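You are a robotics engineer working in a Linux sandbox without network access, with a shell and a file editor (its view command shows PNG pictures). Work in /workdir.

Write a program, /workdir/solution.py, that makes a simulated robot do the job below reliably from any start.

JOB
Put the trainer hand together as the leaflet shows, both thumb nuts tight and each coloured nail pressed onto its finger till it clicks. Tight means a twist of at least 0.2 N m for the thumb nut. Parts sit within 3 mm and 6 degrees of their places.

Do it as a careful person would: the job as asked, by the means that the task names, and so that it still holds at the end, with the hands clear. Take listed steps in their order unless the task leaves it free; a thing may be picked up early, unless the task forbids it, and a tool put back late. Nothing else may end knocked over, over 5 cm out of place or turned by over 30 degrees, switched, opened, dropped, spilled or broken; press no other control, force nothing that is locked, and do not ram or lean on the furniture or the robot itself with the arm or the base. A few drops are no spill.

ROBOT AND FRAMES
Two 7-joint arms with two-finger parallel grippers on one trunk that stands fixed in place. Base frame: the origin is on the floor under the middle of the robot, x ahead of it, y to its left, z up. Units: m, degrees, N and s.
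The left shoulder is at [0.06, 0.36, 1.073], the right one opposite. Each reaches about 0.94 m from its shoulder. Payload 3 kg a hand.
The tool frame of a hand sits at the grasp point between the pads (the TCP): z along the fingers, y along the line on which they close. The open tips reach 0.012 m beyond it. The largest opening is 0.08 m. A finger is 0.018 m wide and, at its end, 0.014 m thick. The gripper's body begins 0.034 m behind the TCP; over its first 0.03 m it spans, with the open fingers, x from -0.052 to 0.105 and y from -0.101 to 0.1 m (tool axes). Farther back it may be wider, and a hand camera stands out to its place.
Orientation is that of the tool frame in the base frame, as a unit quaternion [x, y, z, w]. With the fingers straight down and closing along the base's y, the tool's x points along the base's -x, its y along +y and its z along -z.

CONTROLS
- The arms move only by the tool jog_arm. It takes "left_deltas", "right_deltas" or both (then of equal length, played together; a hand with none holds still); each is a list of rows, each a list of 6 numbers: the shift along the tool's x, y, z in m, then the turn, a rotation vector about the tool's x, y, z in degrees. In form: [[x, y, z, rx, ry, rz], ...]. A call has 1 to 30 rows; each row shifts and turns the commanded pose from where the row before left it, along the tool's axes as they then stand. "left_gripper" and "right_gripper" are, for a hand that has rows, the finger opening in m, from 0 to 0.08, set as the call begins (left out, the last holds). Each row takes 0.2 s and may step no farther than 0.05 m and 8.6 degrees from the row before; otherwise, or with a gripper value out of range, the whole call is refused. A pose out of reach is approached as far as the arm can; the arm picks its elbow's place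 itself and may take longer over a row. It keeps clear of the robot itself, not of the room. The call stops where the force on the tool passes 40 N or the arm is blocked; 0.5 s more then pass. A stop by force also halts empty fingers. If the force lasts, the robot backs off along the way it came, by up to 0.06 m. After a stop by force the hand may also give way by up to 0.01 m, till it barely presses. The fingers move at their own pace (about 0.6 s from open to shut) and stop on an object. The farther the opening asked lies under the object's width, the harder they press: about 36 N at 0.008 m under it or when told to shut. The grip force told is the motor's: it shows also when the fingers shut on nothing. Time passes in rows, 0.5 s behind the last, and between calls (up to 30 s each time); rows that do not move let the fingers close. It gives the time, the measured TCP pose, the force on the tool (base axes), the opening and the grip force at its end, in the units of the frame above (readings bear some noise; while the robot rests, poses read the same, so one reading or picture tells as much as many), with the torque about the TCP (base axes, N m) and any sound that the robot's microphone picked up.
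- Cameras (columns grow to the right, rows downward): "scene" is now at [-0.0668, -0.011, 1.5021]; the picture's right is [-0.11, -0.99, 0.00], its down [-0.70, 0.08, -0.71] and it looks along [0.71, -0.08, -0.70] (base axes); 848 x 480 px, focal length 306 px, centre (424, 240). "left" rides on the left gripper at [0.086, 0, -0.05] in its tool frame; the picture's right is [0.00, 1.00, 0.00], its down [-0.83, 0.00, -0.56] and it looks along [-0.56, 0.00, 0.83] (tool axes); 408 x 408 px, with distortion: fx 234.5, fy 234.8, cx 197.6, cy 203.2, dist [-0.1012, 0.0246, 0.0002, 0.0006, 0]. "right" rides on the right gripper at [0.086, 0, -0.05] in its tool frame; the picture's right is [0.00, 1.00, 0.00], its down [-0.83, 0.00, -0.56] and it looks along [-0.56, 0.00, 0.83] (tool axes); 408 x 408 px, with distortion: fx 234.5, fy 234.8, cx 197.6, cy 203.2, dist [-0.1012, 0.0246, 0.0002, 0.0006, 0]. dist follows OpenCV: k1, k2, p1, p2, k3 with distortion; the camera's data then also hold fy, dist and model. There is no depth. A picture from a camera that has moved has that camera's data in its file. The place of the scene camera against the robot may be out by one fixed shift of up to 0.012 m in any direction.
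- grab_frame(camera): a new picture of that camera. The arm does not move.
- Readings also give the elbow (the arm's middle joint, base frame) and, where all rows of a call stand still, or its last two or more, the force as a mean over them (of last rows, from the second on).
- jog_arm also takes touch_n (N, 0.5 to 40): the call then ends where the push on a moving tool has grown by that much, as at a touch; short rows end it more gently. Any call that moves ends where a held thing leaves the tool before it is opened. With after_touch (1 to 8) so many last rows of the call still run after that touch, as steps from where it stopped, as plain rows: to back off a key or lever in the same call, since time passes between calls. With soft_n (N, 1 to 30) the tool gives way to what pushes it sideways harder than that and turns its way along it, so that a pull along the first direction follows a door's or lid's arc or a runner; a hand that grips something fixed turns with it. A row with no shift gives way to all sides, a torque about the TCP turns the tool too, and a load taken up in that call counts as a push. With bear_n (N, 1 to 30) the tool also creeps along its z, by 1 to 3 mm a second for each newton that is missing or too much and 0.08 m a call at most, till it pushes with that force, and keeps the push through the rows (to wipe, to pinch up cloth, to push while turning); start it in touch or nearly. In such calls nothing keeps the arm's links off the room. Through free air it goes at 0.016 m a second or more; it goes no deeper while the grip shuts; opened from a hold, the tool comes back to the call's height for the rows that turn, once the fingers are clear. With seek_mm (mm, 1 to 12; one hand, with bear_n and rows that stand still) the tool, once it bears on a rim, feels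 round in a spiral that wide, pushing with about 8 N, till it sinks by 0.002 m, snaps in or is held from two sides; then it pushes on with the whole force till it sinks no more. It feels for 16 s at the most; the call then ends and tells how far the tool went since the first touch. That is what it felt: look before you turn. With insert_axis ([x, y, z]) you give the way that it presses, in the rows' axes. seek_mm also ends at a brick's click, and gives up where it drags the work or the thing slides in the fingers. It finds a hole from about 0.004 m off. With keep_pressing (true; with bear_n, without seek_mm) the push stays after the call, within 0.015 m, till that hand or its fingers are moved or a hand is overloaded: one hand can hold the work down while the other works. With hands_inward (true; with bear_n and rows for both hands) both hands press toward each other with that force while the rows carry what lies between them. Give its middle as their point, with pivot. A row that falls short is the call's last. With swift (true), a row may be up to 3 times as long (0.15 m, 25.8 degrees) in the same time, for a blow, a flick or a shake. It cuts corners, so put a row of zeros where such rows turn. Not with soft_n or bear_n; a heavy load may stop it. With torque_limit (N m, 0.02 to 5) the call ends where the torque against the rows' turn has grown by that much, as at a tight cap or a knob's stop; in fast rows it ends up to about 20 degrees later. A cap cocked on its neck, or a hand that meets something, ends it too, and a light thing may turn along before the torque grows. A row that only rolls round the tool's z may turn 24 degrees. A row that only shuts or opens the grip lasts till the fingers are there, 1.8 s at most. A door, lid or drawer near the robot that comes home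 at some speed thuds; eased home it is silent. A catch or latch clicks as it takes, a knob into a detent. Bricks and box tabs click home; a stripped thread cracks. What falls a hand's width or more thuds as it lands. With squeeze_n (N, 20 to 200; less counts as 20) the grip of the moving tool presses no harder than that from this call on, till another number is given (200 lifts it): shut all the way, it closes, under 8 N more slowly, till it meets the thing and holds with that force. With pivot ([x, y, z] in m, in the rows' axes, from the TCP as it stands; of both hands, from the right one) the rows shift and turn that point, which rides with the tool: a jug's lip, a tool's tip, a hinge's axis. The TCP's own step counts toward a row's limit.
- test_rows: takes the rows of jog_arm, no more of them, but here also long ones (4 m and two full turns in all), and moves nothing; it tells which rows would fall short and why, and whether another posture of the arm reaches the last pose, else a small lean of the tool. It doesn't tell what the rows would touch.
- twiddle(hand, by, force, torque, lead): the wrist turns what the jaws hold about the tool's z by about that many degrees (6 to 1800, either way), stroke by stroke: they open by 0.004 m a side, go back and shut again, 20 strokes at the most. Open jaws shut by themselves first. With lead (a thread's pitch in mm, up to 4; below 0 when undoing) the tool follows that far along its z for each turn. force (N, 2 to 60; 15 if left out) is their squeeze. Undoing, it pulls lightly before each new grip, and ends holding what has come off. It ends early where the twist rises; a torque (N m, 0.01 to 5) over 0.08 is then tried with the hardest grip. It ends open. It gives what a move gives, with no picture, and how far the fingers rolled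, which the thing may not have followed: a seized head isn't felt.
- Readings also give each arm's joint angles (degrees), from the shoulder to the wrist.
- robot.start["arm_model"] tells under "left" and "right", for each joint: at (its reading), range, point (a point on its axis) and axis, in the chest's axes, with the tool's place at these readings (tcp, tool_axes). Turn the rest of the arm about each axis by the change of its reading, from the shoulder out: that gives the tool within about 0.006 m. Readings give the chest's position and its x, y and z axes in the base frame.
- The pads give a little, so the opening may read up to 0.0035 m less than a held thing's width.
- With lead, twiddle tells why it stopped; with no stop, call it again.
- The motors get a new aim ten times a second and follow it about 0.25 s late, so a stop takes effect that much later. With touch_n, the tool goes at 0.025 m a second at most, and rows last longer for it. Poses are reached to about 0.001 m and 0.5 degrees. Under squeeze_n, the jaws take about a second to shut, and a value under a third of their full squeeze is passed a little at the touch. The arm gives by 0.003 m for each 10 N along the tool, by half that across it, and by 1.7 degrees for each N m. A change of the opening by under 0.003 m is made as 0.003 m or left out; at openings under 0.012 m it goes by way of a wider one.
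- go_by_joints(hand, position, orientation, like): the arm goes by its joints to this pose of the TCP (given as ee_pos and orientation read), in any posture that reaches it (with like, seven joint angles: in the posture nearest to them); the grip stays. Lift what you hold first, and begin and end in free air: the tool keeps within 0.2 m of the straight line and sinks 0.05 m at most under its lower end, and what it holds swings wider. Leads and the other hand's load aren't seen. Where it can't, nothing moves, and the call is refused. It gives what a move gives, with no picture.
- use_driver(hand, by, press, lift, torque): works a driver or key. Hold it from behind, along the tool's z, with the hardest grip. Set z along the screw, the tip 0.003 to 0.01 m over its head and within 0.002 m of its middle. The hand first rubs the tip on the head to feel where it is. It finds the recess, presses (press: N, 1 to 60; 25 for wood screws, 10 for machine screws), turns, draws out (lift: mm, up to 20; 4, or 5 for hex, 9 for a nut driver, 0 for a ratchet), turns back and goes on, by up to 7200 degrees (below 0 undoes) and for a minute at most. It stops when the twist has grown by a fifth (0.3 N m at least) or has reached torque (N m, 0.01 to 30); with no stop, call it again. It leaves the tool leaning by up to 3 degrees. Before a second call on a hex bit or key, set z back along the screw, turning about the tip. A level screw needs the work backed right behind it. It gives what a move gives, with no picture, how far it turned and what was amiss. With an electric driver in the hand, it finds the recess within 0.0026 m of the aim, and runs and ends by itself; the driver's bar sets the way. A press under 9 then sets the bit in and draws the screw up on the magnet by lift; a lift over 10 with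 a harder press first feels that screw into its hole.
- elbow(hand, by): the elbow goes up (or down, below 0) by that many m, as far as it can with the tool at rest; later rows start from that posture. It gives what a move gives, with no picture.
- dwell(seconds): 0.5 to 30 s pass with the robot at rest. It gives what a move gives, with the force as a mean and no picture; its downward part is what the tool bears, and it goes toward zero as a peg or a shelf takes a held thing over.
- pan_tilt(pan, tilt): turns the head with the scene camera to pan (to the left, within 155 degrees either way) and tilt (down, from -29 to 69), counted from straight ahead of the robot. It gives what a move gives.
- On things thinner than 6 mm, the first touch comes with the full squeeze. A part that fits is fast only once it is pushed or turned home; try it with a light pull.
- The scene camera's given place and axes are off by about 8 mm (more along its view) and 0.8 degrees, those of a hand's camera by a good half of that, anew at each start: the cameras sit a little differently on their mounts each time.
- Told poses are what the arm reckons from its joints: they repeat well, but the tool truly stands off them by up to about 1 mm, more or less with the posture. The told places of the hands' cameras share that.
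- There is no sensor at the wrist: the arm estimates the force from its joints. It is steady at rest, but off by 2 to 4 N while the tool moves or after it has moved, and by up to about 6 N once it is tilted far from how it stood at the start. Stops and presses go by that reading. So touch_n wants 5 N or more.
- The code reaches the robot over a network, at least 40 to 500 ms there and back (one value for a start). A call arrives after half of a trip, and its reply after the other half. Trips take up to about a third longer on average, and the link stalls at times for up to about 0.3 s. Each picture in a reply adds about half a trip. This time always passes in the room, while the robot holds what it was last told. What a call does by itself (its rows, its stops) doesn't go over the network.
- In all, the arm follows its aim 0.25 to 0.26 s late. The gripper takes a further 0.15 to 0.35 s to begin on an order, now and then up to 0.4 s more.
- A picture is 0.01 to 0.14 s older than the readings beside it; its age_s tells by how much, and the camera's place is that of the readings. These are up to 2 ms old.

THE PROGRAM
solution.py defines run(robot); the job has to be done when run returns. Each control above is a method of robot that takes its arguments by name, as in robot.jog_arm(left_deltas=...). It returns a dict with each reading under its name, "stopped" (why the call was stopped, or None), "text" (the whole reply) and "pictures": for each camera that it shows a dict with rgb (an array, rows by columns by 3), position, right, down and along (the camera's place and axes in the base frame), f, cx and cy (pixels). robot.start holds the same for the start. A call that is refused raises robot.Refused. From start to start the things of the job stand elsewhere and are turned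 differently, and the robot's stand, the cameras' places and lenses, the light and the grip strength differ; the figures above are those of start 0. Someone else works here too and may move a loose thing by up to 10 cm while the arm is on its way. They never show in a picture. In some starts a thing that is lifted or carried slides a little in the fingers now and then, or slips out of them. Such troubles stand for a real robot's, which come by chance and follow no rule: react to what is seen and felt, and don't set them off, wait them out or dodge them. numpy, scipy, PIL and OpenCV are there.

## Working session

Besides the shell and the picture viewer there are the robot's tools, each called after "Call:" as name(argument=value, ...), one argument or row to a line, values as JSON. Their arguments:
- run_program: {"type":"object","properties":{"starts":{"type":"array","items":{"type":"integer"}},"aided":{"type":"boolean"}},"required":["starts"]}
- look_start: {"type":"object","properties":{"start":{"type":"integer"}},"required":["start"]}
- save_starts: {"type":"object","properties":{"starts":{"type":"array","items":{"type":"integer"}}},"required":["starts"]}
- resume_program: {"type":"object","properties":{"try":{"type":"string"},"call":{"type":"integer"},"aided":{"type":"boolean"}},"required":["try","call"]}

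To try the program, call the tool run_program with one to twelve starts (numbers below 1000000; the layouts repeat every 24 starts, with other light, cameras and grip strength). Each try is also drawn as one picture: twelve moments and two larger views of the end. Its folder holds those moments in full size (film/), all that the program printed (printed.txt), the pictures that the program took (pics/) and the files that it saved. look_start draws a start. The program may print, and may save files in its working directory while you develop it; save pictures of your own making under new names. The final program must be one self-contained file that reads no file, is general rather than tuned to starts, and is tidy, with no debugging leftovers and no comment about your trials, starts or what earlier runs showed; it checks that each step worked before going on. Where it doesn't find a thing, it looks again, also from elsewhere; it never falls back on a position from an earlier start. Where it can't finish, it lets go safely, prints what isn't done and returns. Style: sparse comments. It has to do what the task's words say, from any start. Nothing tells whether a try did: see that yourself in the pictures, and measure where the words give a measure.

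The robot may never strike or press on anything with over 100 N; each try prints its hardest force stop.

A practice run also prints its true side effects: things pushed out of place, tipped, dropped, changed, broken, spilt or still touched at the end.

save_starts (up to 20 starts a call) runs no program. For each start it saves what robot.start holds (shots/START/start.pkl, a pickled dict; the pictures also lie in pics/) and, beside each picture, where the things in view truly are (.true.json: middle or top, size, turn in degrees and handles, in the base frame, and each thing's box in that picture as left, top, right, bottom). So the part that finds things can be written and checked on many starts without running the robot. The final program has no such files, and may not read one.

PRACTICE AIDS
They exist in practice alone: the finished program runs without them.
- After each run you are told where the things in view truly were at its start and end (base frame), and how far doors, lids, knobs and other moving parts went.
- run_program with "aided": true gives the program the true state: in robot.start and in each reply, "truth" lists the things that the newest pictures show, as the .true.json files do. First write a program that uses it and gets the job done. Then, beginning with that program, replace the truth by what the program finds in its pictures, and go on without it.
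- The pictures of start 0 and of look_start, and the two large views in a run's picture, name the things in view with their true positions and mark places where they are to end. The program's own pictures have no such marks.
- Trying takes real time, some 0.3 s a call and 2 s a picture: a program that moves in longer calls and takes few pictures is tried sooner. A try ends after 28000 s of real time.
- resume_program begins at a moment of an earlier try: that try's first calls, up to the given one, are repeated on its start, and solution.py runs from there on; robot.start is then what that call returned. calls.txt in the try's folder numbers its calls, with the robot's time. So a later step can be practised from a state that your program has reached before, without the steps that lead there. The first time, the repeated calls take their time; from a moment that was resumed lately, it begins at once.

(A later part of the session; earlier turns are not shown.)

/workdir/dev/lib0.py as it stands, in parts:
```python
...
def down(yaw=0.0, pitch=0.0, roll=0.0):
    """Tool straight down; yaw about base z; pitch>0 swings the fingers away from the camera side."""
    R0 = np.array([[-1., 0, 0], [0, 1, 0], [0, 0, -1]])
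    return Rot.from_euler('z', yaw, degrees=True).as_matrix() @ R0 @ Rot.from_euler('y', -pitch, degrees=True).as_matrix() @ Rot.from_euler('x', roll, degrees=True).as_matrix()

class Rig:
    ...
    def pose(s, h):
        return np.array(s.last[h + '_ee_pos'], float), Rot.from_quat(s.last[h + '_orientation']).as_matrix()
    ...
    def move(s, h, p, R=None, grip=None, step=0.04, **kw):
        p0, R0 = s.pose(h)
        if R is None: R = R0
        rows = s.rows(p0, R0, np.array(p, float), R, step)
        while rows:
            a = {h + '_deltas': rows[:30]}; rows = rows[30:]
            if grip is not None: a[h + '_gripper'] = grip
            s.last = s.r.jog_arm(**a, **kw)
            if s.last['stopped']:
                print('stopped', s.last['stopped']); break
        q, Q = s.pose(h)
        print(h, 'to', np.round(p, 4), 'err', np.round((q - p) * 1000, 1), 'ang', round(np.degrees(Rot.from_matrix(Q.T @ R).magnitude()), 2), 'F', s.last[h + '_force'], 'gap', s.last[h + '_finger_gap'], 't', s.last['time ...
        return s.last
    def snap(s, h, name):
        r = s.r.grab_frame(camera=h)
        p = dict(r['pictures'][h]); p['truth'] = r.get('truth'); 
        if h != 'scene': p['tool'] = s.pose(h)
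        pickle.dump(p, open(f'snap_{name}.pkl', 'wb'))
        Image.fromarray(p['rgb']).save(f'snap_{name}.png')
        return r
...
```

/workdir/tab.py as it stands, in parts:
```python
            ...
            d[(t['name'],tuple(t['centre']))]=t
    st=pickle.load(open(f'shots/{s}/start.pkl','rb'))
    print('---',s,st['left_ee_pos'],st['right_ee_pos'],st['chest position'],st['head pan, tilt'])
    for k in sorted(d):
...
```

```bash
cd /workdir; ls -R runs/004_start0; cat runs/004_start0/calls.txt | cut -c1-300
```

```text
runs/004_start0:
calls.txt
film
film.png
pics
printed.txt
snap_base1.pkl
snap_base1.png
snap_base2.pkl
snap_base2.png
snap_fingers.pkl
snap_fingers.png
snap_leaf1.pkl
snap_leaf1.png
snap_leaf2.pkl
snap_leaf2.png
snap_nails.pkl
snap_nails.png
snap_nuts.pkl
snap_nuts.png
snap_plates.pkl
snap_plates.png
solution.py

runs/004_start0/film:
00_0s.png
01_0s.png
02_5s.png
03_5s.png
04_5s.png
05_11s.png
06_11s.png
07_16s.png
08_16s.png
09_16s.png
10_17s.png
11_17s.png

runs/004_start0/pics:
000_left.json
000_left.png
000_right.json
000_right.png
000_scene.json
000_scene.png
002_left.json
002_left.png
004_left.json
004_left.png
006_left.json
006_left.png
009_left.json
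009_left.png
011_left.json
011_left.png
014_left.json
014_left.png
016_right.json
016_right.png
018_right.json
018_right.png
1 2.4 s jog_arm
2 2.6 s grab_frame
3 3.7 s jog_arm
4 3.9 s grab_frame
5 4.9 s jog_arm
6 5.1 s grab_frame
7 7.1 s jog_arm
8 7.2 s grab_frame
9 8.6 s jog_arm
10 8.8 s grab_frame
11 11.3 s jog_arm
12 11.4 s grab_frame
13 14.4 s jog_arm
14 14.5 s grab_frame
15 16.2 s jog_arm
16 16.4 s grab_frame
```

View /workdir/runs/004_start0/film.png

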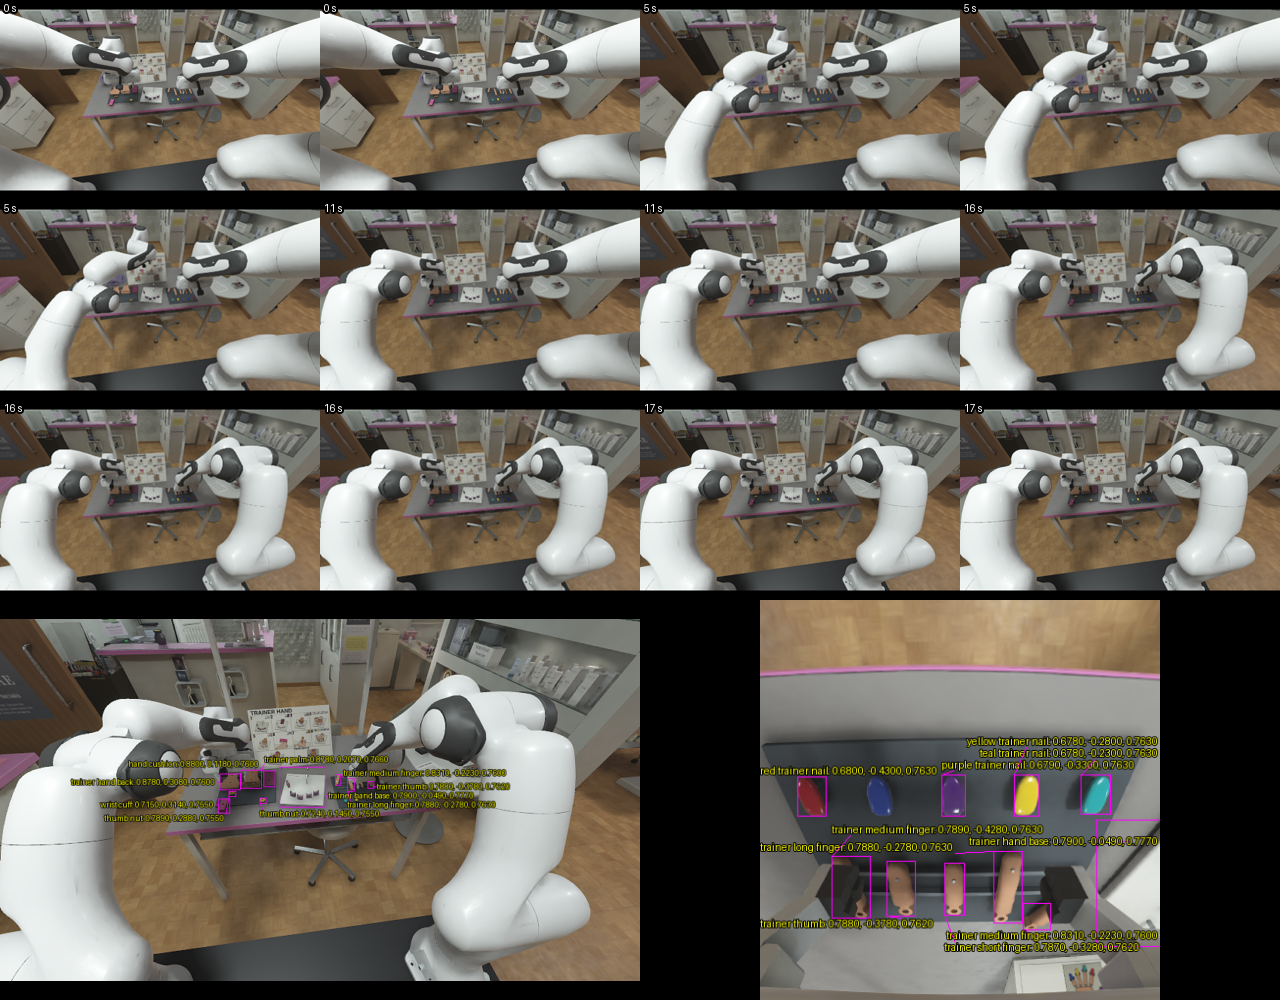

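```bash
cd /workdir; cat > dev/mont.py <<'E'
import sys, cv2, numpy as np
def mont(files, out, scale=2, cols=2, rot=False):
    ims=[]
    for f in files:
        im=cv2.imread(f) if isinstance(f,str) else f
        if rot: im=im[::-1,::-1]
        im=cv2.resize(im,None,fx=scale,fy=scale,interpolation=cv2.INTER_CUBIC)
        if isinstance(f,str): cv2.putText(im,f.split('/')[-1],(5,18),0,0.55,(0,255,255),1,cv2.LINE_AA)
        ims.append(im)
    H=max(i.shape[0] for i in ims); W=max(i.shape[1] for i in ims)
    rows=(len(ims)+cols-1)//cols
    o=np.zeros((rows*H,cols*W,3),np.uint8)
    for k,i in enumerate(ims): o[k//cols*H:k//cols*H+i.shape[0],k%cols*W:k%cols*W+i.shape[1]]=i
    cv2.imwrite(out,o)
if __name__=='__main__':
    mont(sys.argv[5:],sys.argv[1],float(sys.argv[2]),int(sys.argv[3]),bool(int(sys.argv[4])))
E
R=runs/004_start0; python3 dev/mont.py pics/a.png 2 2 1 $R/snap_leaf1.png $R/snap_leaf2.png $R/snap_base1.png $R/snap_base2.png;  python3 dev/mont.py pics/b.png 2 2 1 $R/snap_plates.png $R/snap_nuts.png $R/snap_fingers.png $R/snap_nails.png
```

```text
(no output)
```

View /workdir/pics/a.png

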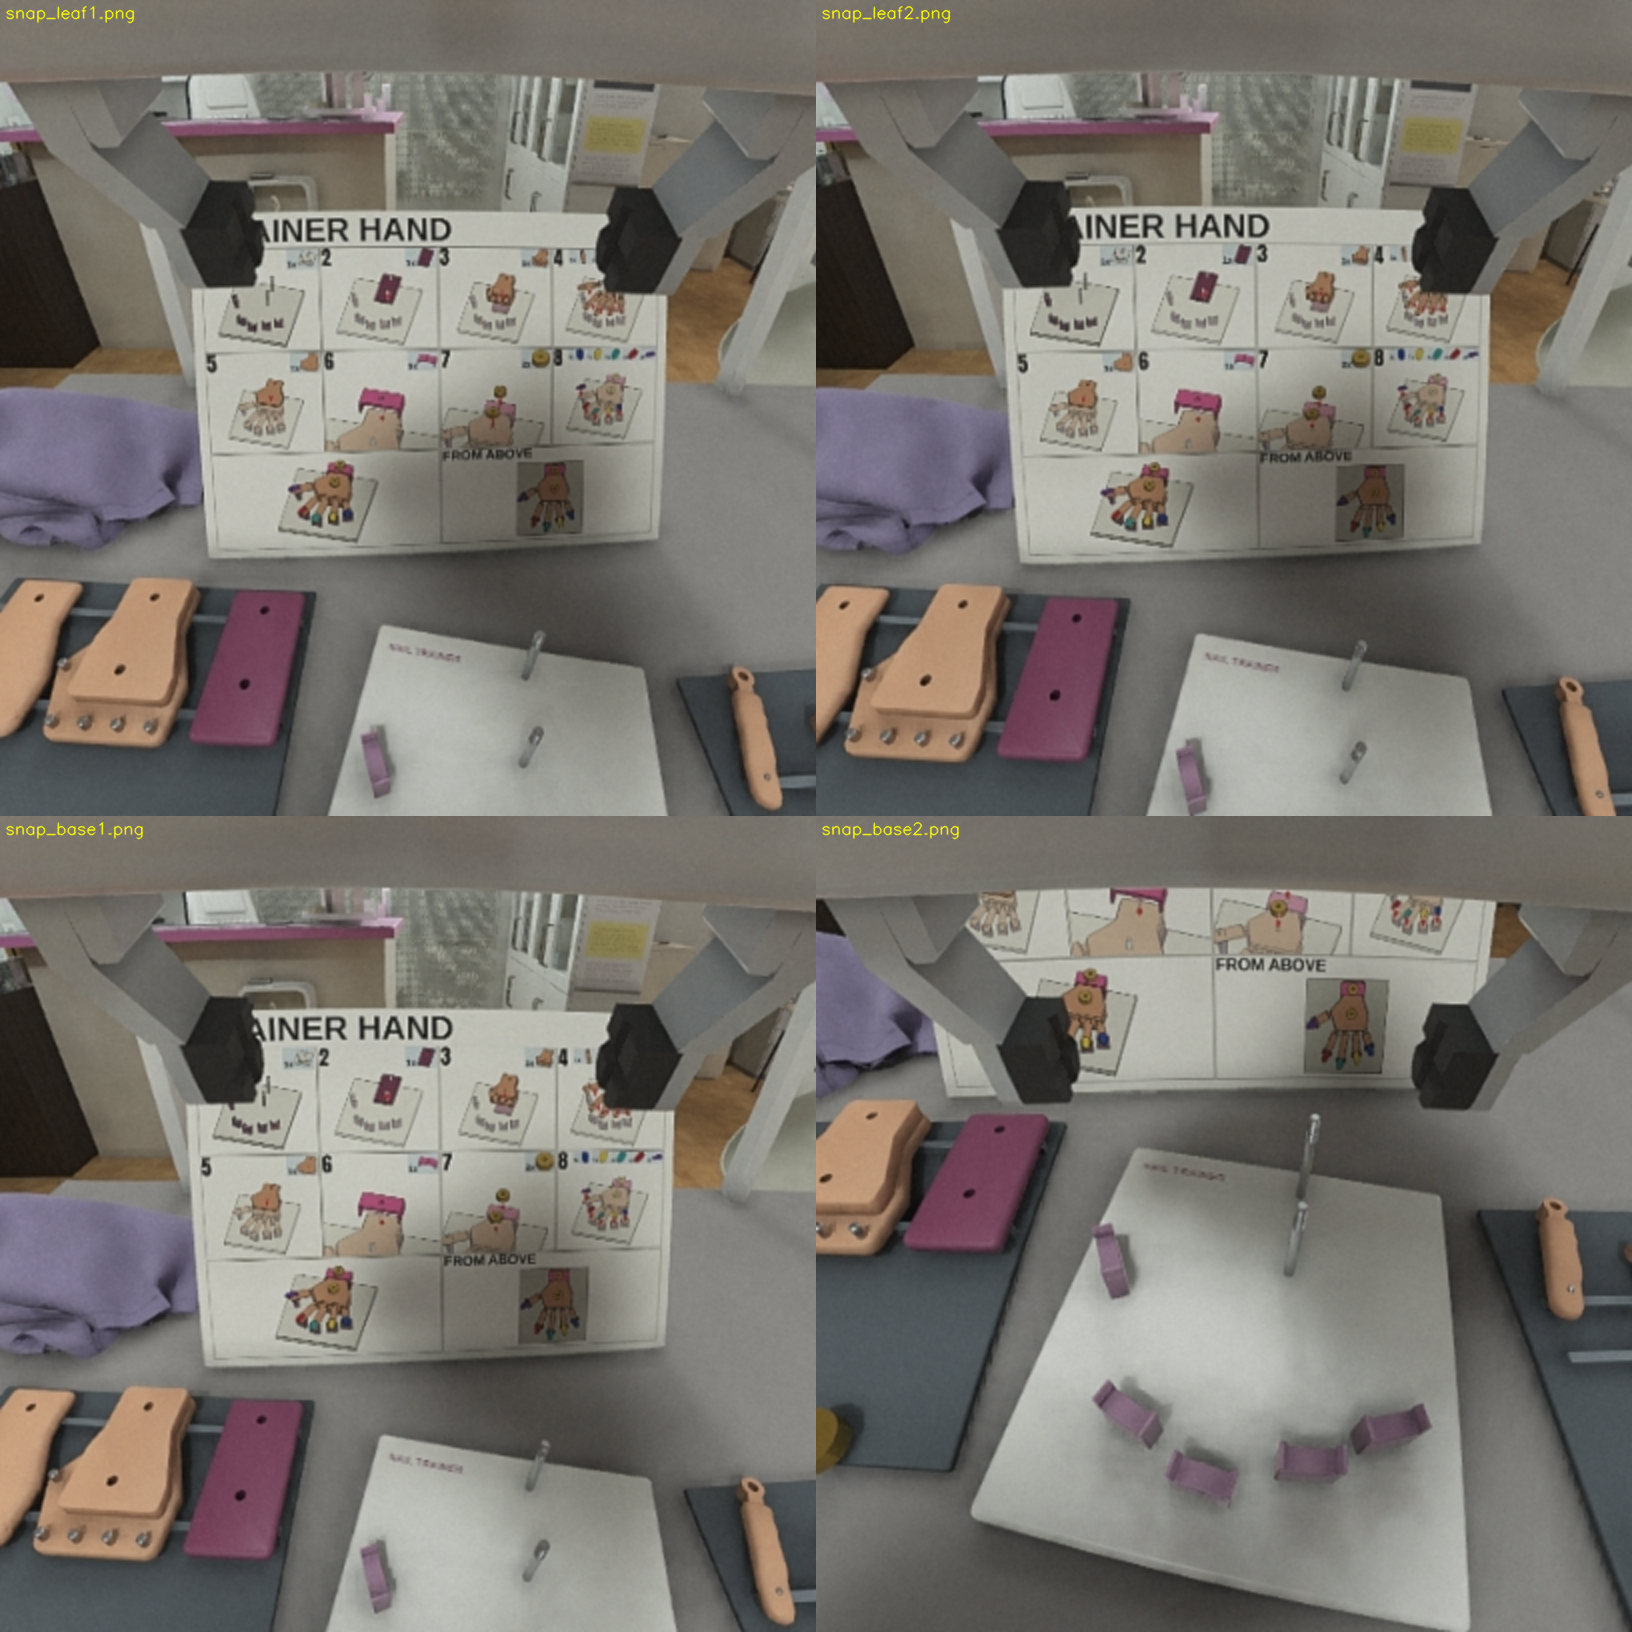

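View /workdir/pics/b.png

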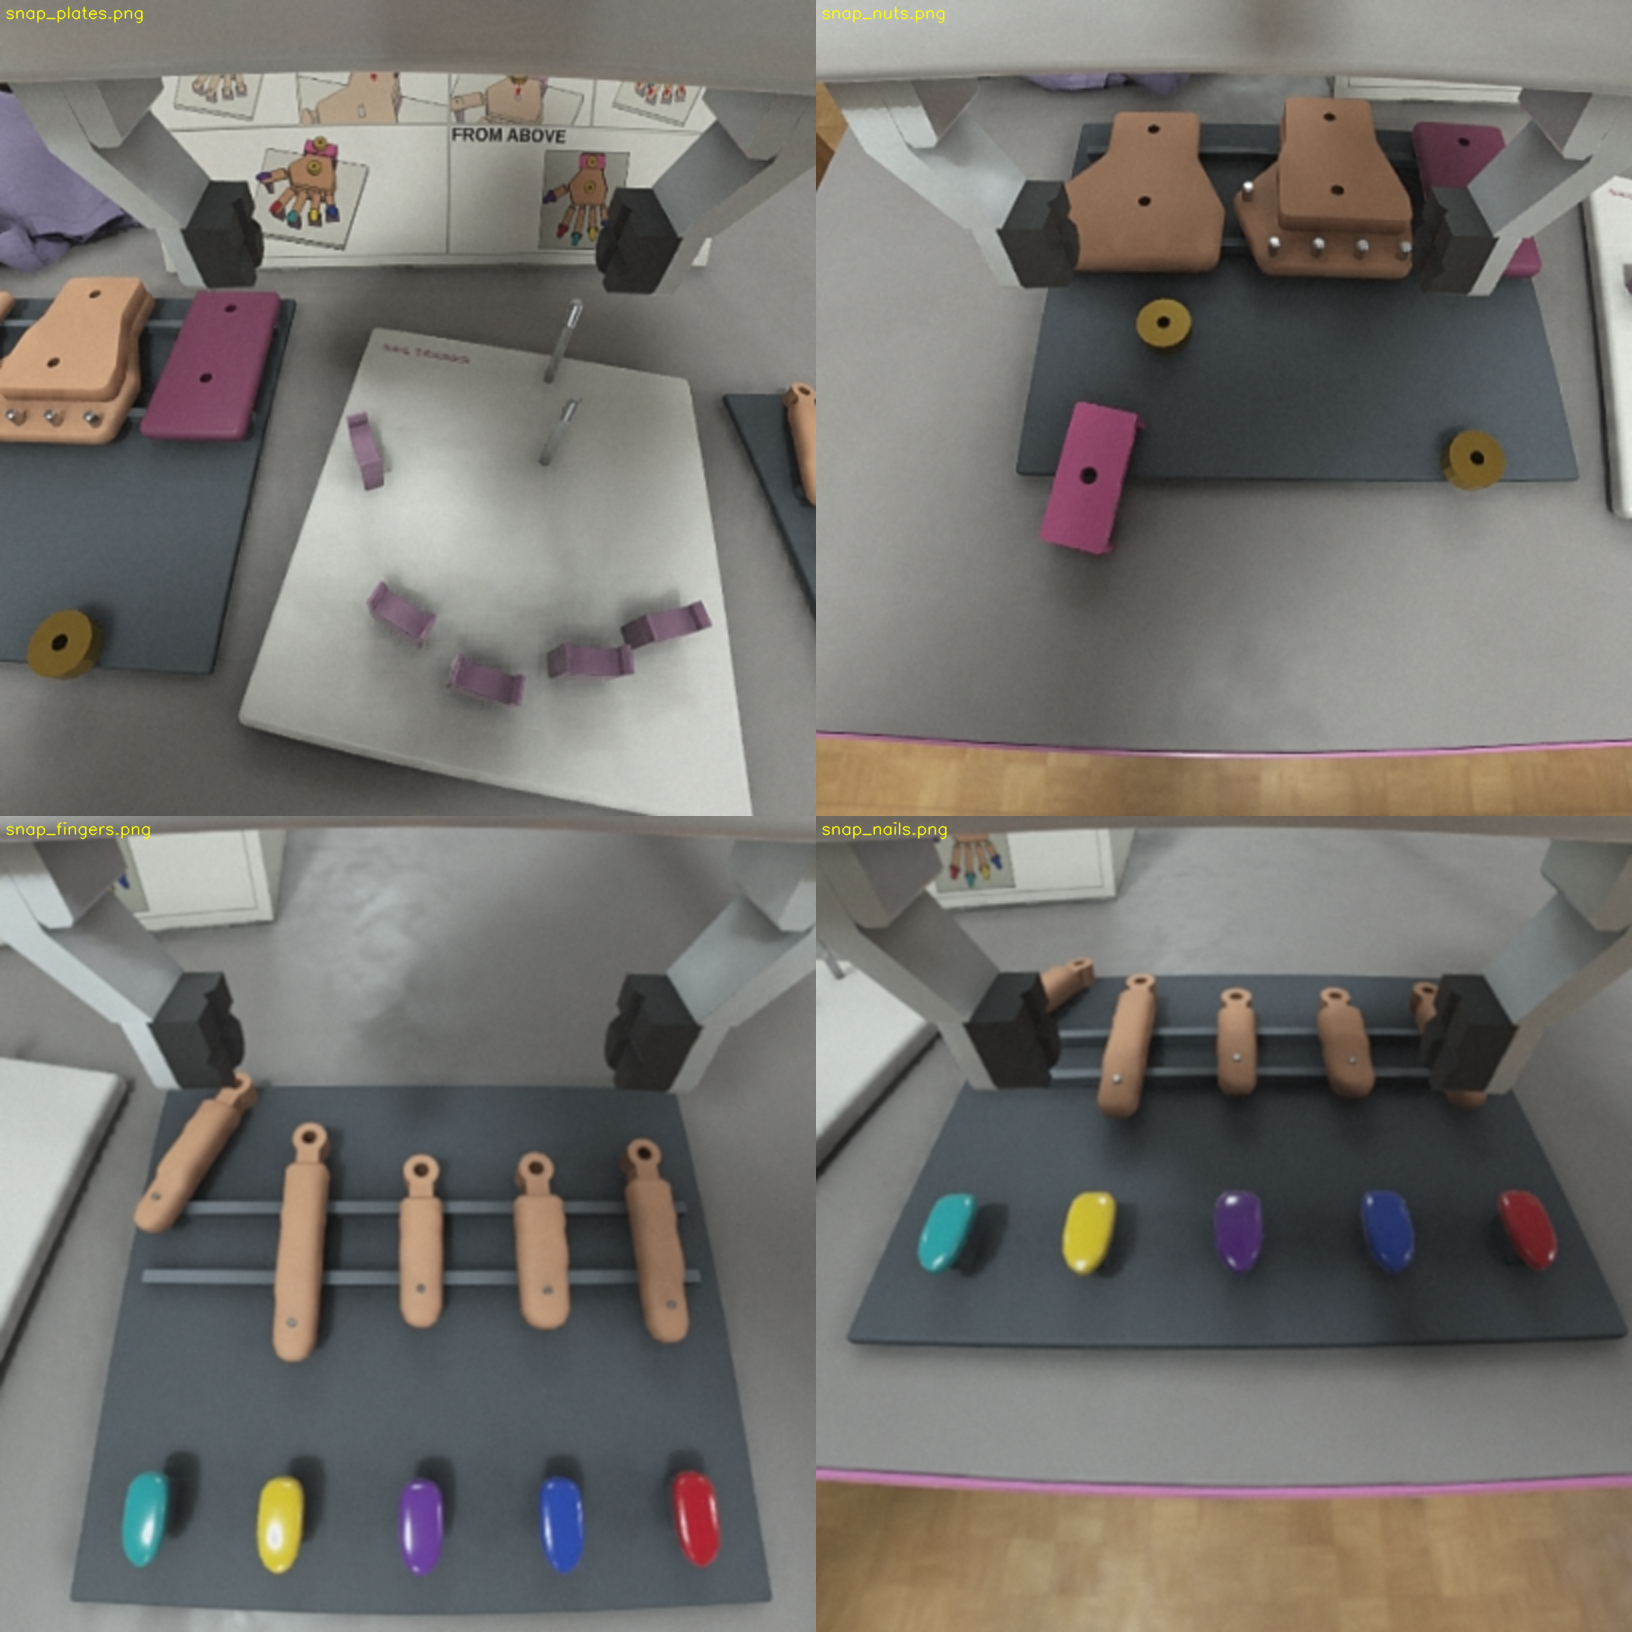

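```bash
cd /workdir; python3 - <<'E'
import sys; sys.path.insert(0,'dev')
from mont import *
import pickle
ims=[]
for s in range(24):
    d=pickle.load(open(f'shots/{s}/start.pkl','rb'))
    im=d['pictures']['left']['rgb'][::-1,::-1,::-1][20:330].copy()
    cv2.putText(im,str(s),(5,18),0,0.6,(0,255,255),2)
    ims.append(im)
mont(ims[:12],'pics/a.png',1,4)
mont(ims[12:],'pics/b.png',1,4)
E
```

```text
(no output)
```

View /workdir/pics/a.png

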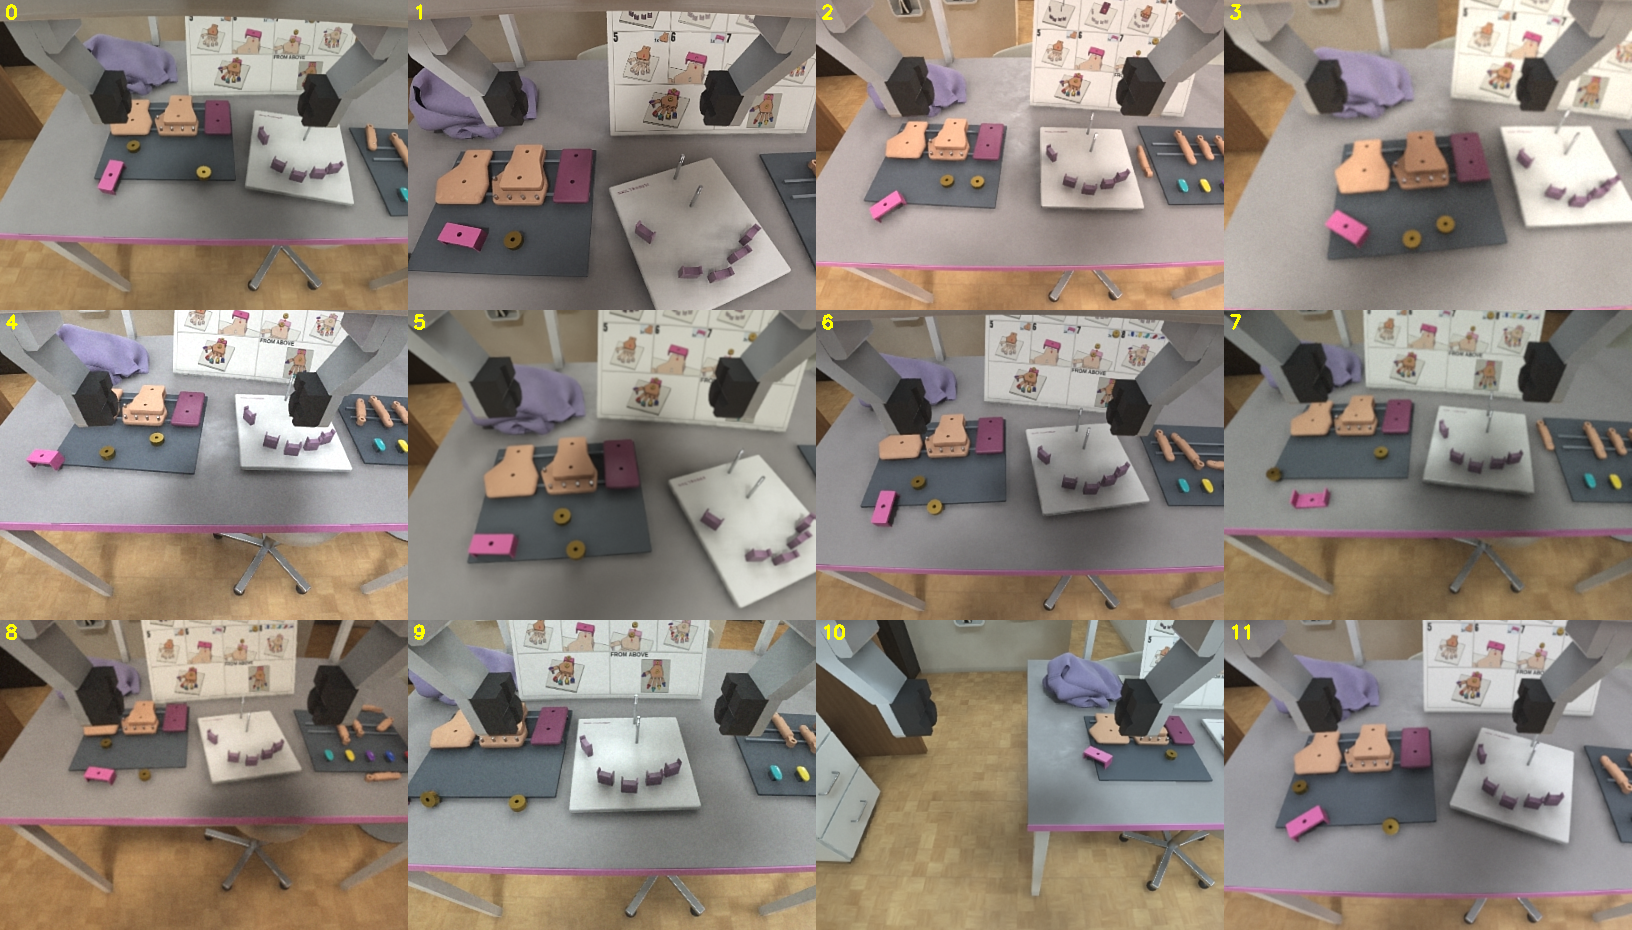

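View /workdir/pics/b.png

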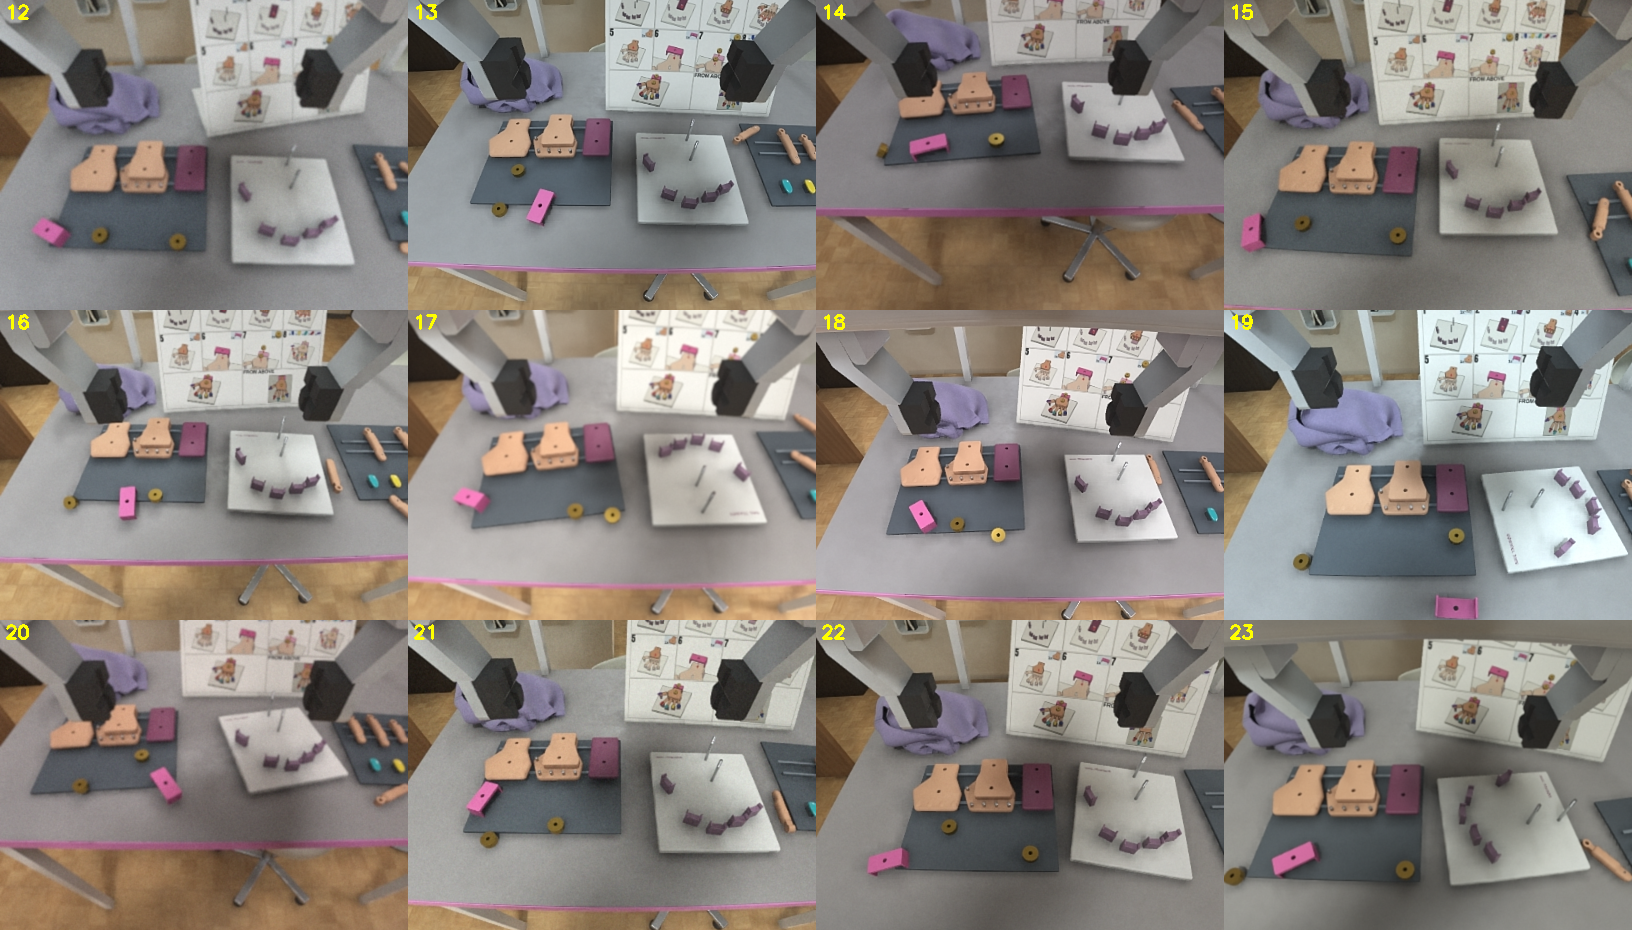

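```bash
cd /workdir; python3 - <<'E'
import sys; sys.path.insert(0,'dev')
from mont import *
import pickle
ims=[]
for s in range(24):
    d=pickle.load(open(f'shots/{s}/start.pkl','rb'))
    p=d['pictures']['right']
    # top-down rectification
    xs=np.arange(0.98,0.54,-0.0016); ys=np.arange(-0.08,-0.58,-0.0016)+ (json.load(open(f'shots/{s}/pics/000_scene.true.json'))['things'][0]['centre'][1] if 0 else 0)
    X,Y=np.meshgrid(xs,ys,indexing='ij'); P=np.stack([X,Y,X*0+0.755],-1)-p['position']
    x=P@p['right']/(P@p['along']); y=P@p['down']/(P@p['along']); r2=x*x+y*y; k=1+p['dist'][0]*r2+p['dist'][1]*r2*r2
    im=cv2.remap(p['rgb'],(p['f']*x*k+p['cx']).astype('f4'),(p['fy']*y*k+p['cy']).astype('f4'),cv2.INTER_CUBIC)[...,::-1].copy()
    cv2.putText(im,str(s),(5,18),0,0.6,(0,255,255),2)
    ims.append(im)
    print(s,[(c,round(q['f'],1),round(q['cx'],1),round(q['cy'],1),np.round(q['dist'][:2],3).tolist()) for c,q in d['pictures'].items() if c!='scene'], d['pictures']['scene']['f']) if s<5 else 0
mont(ims,'pics/a.png',0.85,6)
E
```

```text
0 [('right', 234.5, 197.6, 203.2, [-0.101, 0.025]), ('left', 234.5, 197.6, 203.2, [-0.101, 0.025])] 306.1
1 [('right', 234.5, 197.6, 203.2, [-0.101, 0.025]), ('left', 234.5, 197.6, 203.2, [-0.101, 0.025])] 330.6
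2 [('right', 234.5, 197.6, 203.2, [-0.101, 0.025]), ('left', 234.5, 197.6, 203.2, [-0.101, 0.025])] 292.0
3 [('right', 234.5, 197.6, 203.2, [-0.101, 0.025]), ('left', 234.5, 197.6, 203.2, [-0.101, 0.025])] 286.5
4 [('right', 234.5, 197.6, 203.2, [-0.101, 0.025]), ('left', 234.5, 197.6, 203.2, [-0.101, 0.025])] 301.0
```

View /workdir/pics/a.png

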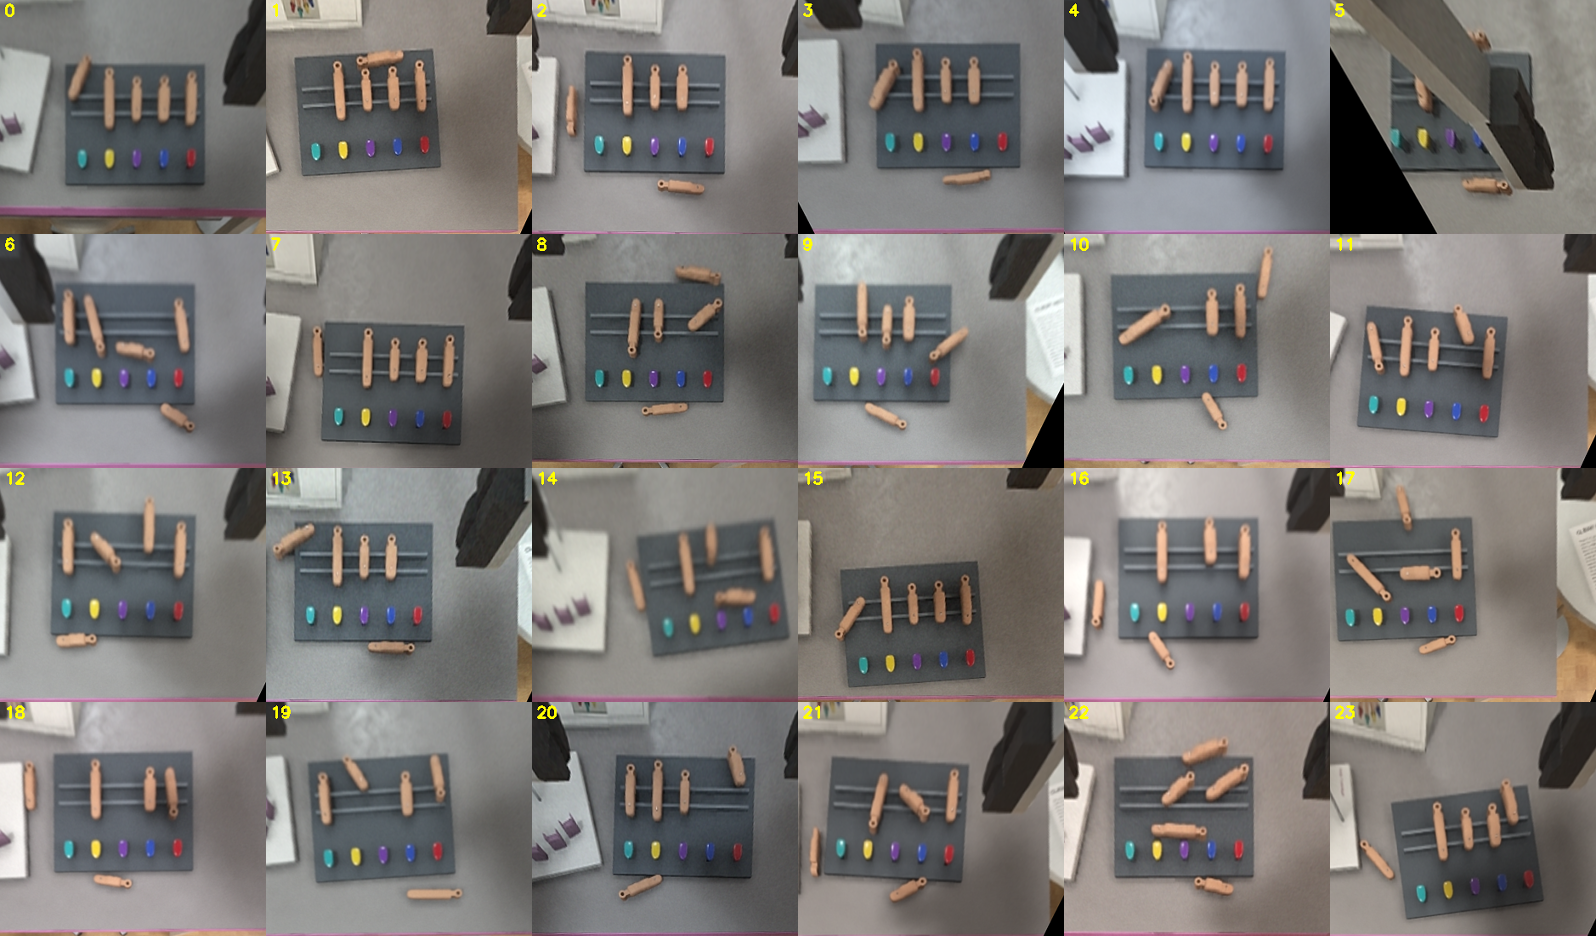

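```bash
cd /workdir; cat >> dev/lib0.py <<'E'

def reach(h, p, R):
    S = np.array([0.06, 0.36 if h == 'left' else -0.36, 1.073])
    d = np.array(p) - 0.207 * R[:, 2] - S
    a = d @ R[:, 2]
    return np.hypot(a, np.linalg.norm(d - a * R[:, 2]) - 0.088)

def lookpose(target, dist, yaw=0, elev=90, roll=0):
    R = down(yaw, (90 - elev) - 34.2, roll)
    along = R @ np.array([-0.562, 0, 0.827])
    return np.array(target) - dist * along - R @ np.array([0.086, 0, -0.05]), R

def view(g, h, name, target, dist, yaw=0, elev=56, roll=0, zmin=0.80):
    p, R = lookpose(target, dist, yaw, elev, roll)
    if reach(h, p, R) > 0.708 or p[2] < zmin:
        print('skip', name, np.round(p, 3), round(reach(h, p, R), 3)); return
    g.move(h, p, R); g.snap(h, name)
E
cat > dev/e2.py <<'E'
def run(robot):
    g = Rig(robot)
    for h in ('left', 'right'):
        p0, R0 = g.pose(h); y = 0.1 if h == 'left' else -0.3
        for x in (0.80, 0.82, 0.84, 0.86, 0.88):
            p = np.array([x, y, 0.82]); rows = g.rows(p0, R0, p, down())
            r = robot.test_rows(**{h + '_deltas': rows})
            print(h, x, round(reach(h, p, down()), 4), r['text'])
    print(r.keys())
    B = [0.76, -0.04, 0.76]
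    k = 0
    for d, yaw, el in ((0.26, 0, 56), (0.22, -40, 56), (0.22, -80, 56), (0.22, 20, 45), (0.2, -20, 35), (0.2, -50, 40), (0.17, -20, 56)):
        view(g, 'left', f'L{k}', B, d, yaw, el, zmin=0.835); k += 1
    for T in ([0.86, 0.13, 0.765], [0.86, 0.21, 0.765], [0.86, 0.31, 0.765]):
        for d, yaw, el in ((0.15, 0, 56), (0.16, -35, 45), (0.16, 35, 45), (0.16, 0, 30)):
            view(g, 'left', f'L{k}', T, d, yaw, el); k += 1
    for T in ([0.715, 0.314, 0.76], [0.724, 0.145, 0.755]):
        for d, yaw, el in ((0.14, 0, 80), (0.14, -60, 50), (0.14, 60, 40), (0.15, 0, 35)):
            view(g, 'left', f'L{k}', T, d, yaw, el, zmin=0.79); k += 1
    g.move('left', [0.6, 0.3, 0.95], down())
    k = 0
    g.move('right', [0.6, -0.25, 0.95], down())
    for d, yaw, el in ((0.26, 0, 56), (0.22, 40, 56), (0.22, 80, 56), (0.2, 50, 40), (0.17, 20, 60)):
        view(g, 'right', f'R{k}', B, d, yaw, el, zmin=0.835); k += 1
    g.move('right', [0.7, -0.25, 0.9], down())
    for T in ([0.79, -0.28, 0.763], [0.79, -0.38, 0.763]):
        for d, yaw, el in ((0.14, 0, 75), (0.13, -80, 56), (0.14, -40, 40), (0.14, 40, 40), (0.13, 80, 50)):
            view(g, 'right', f'R{k}', T, d, yaw, el, zmin=0.785); k += 1
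    for d, yaw, el in ((0.13, 70, 45), (0.13, 0, 80), (0.14, 0, 30), (0.13, -70, 40)):
        view(g, 'right', f'R{k}', [0.68, -0.3, 0.763], d, yaw, el, zmin=0.785); k += 1
    g.move('right', [0.7, -0.25, 0.9], down(), grip=0.0)
    g.move('right', [0.765, -0.09, 0.85], down())
    g.move('right', [0.765, -0.09, 0.78], down())
    r = g.move('right', [0.765, -0.09, 0.75], down(), touch_n=5); print(r['text'])
    r = robot.jog_arm(right_deltas=[[0.005, 0, 0, 0, 0, 0]] * 16, bear_n=8); print(r['text']); g.last = r
    g.move('right', g.pose('right')[0] + [0, 0, 0.1], down(), grip=0.08)
    g.snap('right', 'after')
E
cat dev/lib0.py dev/e2.py > solution.py
```

```text
(no output)
```

Call:
run_program(
  starts=[0],
  aided=true,
)

```text
start 0: the program ran to its end; ended at 122 s after 96 calls; force stops 2, the hardest at 40 N; side effects: none; picture: runs/005_start0/film.png
truly, at the start (base frame, m): trainer hand base middle [0.79, -0.049, 0.777], turned -101.0 degrees; hand cushion middle [0.88, 0.118, 0.76], turned -90.0 degrees; trainer palm middle [0.878, 0.207, 0.766], turned -90.0 degrees; trainer hand back middle [0.878, 0.308, 0.76], turned -90.0 degrees; wrist cuff middle [0.715, 0.314, 0.755], turned 169.0 degrees; trainer thumb middle [0.788, -0.378, 0.762], turned -89.0 degrees; trainer medium finger middle [0.831, -0.223, 0.76], turned -110.0 degrees; trainer long finger middle [0.788, -0.278, 0.763], turned -89.0 degrees; trainer medium finger middle [0.789, -0.428, 0.763], turned -89.0 degrees; trainer short finger middle [0.787, -0.328, 0.762], turned -89.0 degrees; thumb nut middle [0.724, 0.145, 0.755], turned -45.0 degrees; thumb nut middle [0.789, 0.288, 0.755], turned 94.0 degrees; purple trainer nail middle [0.679, -0.33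, 0.763], turned -89.0 degrees; red trainer nail middle [0.68, -0.43, 0.763], turned -89.0 degrees; teal trainer nail middle [0.678, -0.23, 0.763], turned -89.0 degrees; yellow trainer nail middle [0.678, -0.28, 0.763], turned -89.0 degrees
truly, at the end (base frame, m): trainer hand base middle [0.761, -0.055, 0.777], turned -106.0 degrees; hand cushion middle [0.88, 0.118, 0.76], turned -90.0 degrees; trainer palm middle [0.878, 0.207, 0.766], turned -90.0 degrees; trainer hand back middle [0.878, 0.308, 0.76], turned -90.0 degrees; wrist cuff middle [0.715, 0.314, 0.755], turned 169.0 degrees; trainer medium finger middle [0.831, -0.223, 0.76], turned -110.0 degrees; trainer long finger middle [0.788, -0.278, 0.763], turned -89.0 degrees; trainer short finger middle [0.787, -0.328, 0.762], turned -89.0 degrees; thumb nut middle [0.724, 0.145, 0.755], turned -45.0 degrees; thumb nut middle [0.789, 0.288, 0.755], turned 94.0 degrees; pink mailer right front ear middle [0.718, -0.145, 0.576], turned to -0.0 degrees (shut 90.0, open 0.0); pink mailer front wall middle [0.717, -0.03, 0.576], turned to 0.0 degrees (shut 90.0, open 0.0); right trainer hand board middle [0.76, -0.328, 0.751], turned -89.0 degrees; pink mailer left front ear middle [0.718, 0.085, 0.576], turned to -0.0 degrees (shut 90.0, open 0.0); left trainer hand board middle [0.832, 0.22, 0.747], turned -90.0 degrees; nail bar stool seat middle [0.85, -0.2, 0.481], turned to 0.0 degrees (shut 0.0, open 360.0)
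truly, parts that move: pink mailer front wall turns from 90 (shut) to 0 (open) degrees: 0 at the start, 0 to 0 on the way, 0 at the end; pink mailer right front ear turns from 90 (shut) to 0 (open) degrees: -0 at the start, -0 to -0 on the way, -0 at the end; pink mailer left front ear turns from 90 (shut) to 0 (open) degrees: -0 at the start, -0 to -0 on the way, -0 at the end; nail bar stool seat turns from 0 (shut) to 360 (open) degrees: 0 at the start, 0 to 0 on the way, 0 at the end
and): the force on the tool changed by as much as was asked; the commanded pose now lies on the row's line, as far along as the tool got
right to [ 0.765 -0.09   0.75 ] err [-0.2  0.5 16.2] ang 0.16 F [-1.9, 0.8, 0.5] gap 0.0 t 118.0 pics []
time_s: 118.0
left_ee_pos: [0.5999, 0.3, 0.9491]
left_orientation: [-0.002, 1.0, -0.003, -0.003]
left_force: [0.1, 2.3, -0.9]
left_ft_torque: [-0.26, -0.07, 0.0]
left_finger_gap: 0.08
left_grasp_force: 0.1
left_joint angles: [-17.2, 9.4, 23.7, 127.0, -4.8, 44.8, 9.8]
left_elbow: [0.19, 0.3662, 1.3721]
right_ee_pos: [0.7648, -0.0895, 0.7662]
right_orientation: [0.001, 1.0, 0.001, 0.0]
right_force: [-1.9, 0.8, 0.5]
right_ft_torque: [-0.16, -0.15, -0.02]
right_finger_gap: 0.0
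right_grasp_force: 27.8
right_joint angles: [19.1, 61.5, 2.8, 67.7, -3.1, 50.9, 22.5]
right_elbow: [0.3582, -0.2521, 1.151]
right joints allow a turn about the tool's z of: [110.0, -250.0]
chest position: [-0.0001, 0.0001, 1.073]
chest axes: [[1.0, 0.0, 0.0], [0.0, 1.0, 0.0], [0.0, 0.0, 1.0]]
head pan, tilt: [-6.5, 44.4]
stopped in row 1 (right hand): the force on the tool changed by as much as was asked; the commanded pose now lies on the row's line, as far along as the tool got
time_s: 121.2
left_ee_pos: [0.5999, 0.3, 0.9492]
left_orientation: [-0.002, 1.0, -0.003, -0.003]
left_force: [0.2, -0.5, -0.6]
left_ft_torque: [0.06, -0.05, 0.01]
left_finger_gap: 0.08
left_grasp_force: 0.1
left_joint angles: [-17.2, 9.4, 23.6, 127.0, -4.8, 44.8, 9.8]
left_elbow: [0.19, 0.3662, 1.3721]
right_ee_pos: [0.7158, -0.0881, 0.7675]
right_orientation: [-0.004, 1.0, 0.002, 0.002]
right_force: [0.0, 3.1, 0.8]
right_ft_torque: [-0.13, 0.0, -0.13]
right_finger_gap: 0.0091
right_grasp_force: 0.9
right_joint angles: [20.0, 52.4, 3.0, 85.1, -3.3, 42.4, 23.9]
right_elbow: [0.341, -0.2531, 1.2011]
right joints allow a turn about the tool's z of: [120.0, -260.0]
chest position: [-0.0002, -0.0, 1.073]
chest axes: [[1.0, 0.0, 0.0], [0.0, 1.0, 0.0001], [0.0, -0.0001, 1.0]]
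head pan, tilt: [-6.5, 44.4]
stops so far: 1, the hardest at 40 N
stopped in row 13 (right hand): the force on the tool passed its limit at 40 N (the readings are from after the stop); the commanded pose is now the measured one
stopped stopped in row 1 (right hand): the force on the tool passed its limit at 40 N (the readings are from after the stop); the commanded pose is now the measured one
right to [ 0.7158 -0.0881  0.8675] err [   0.2   -2.1 -101.2] ang 0.36 F [-1.6, -0.5, 1.3] gap 0.0001 t 121.8 pics []
```

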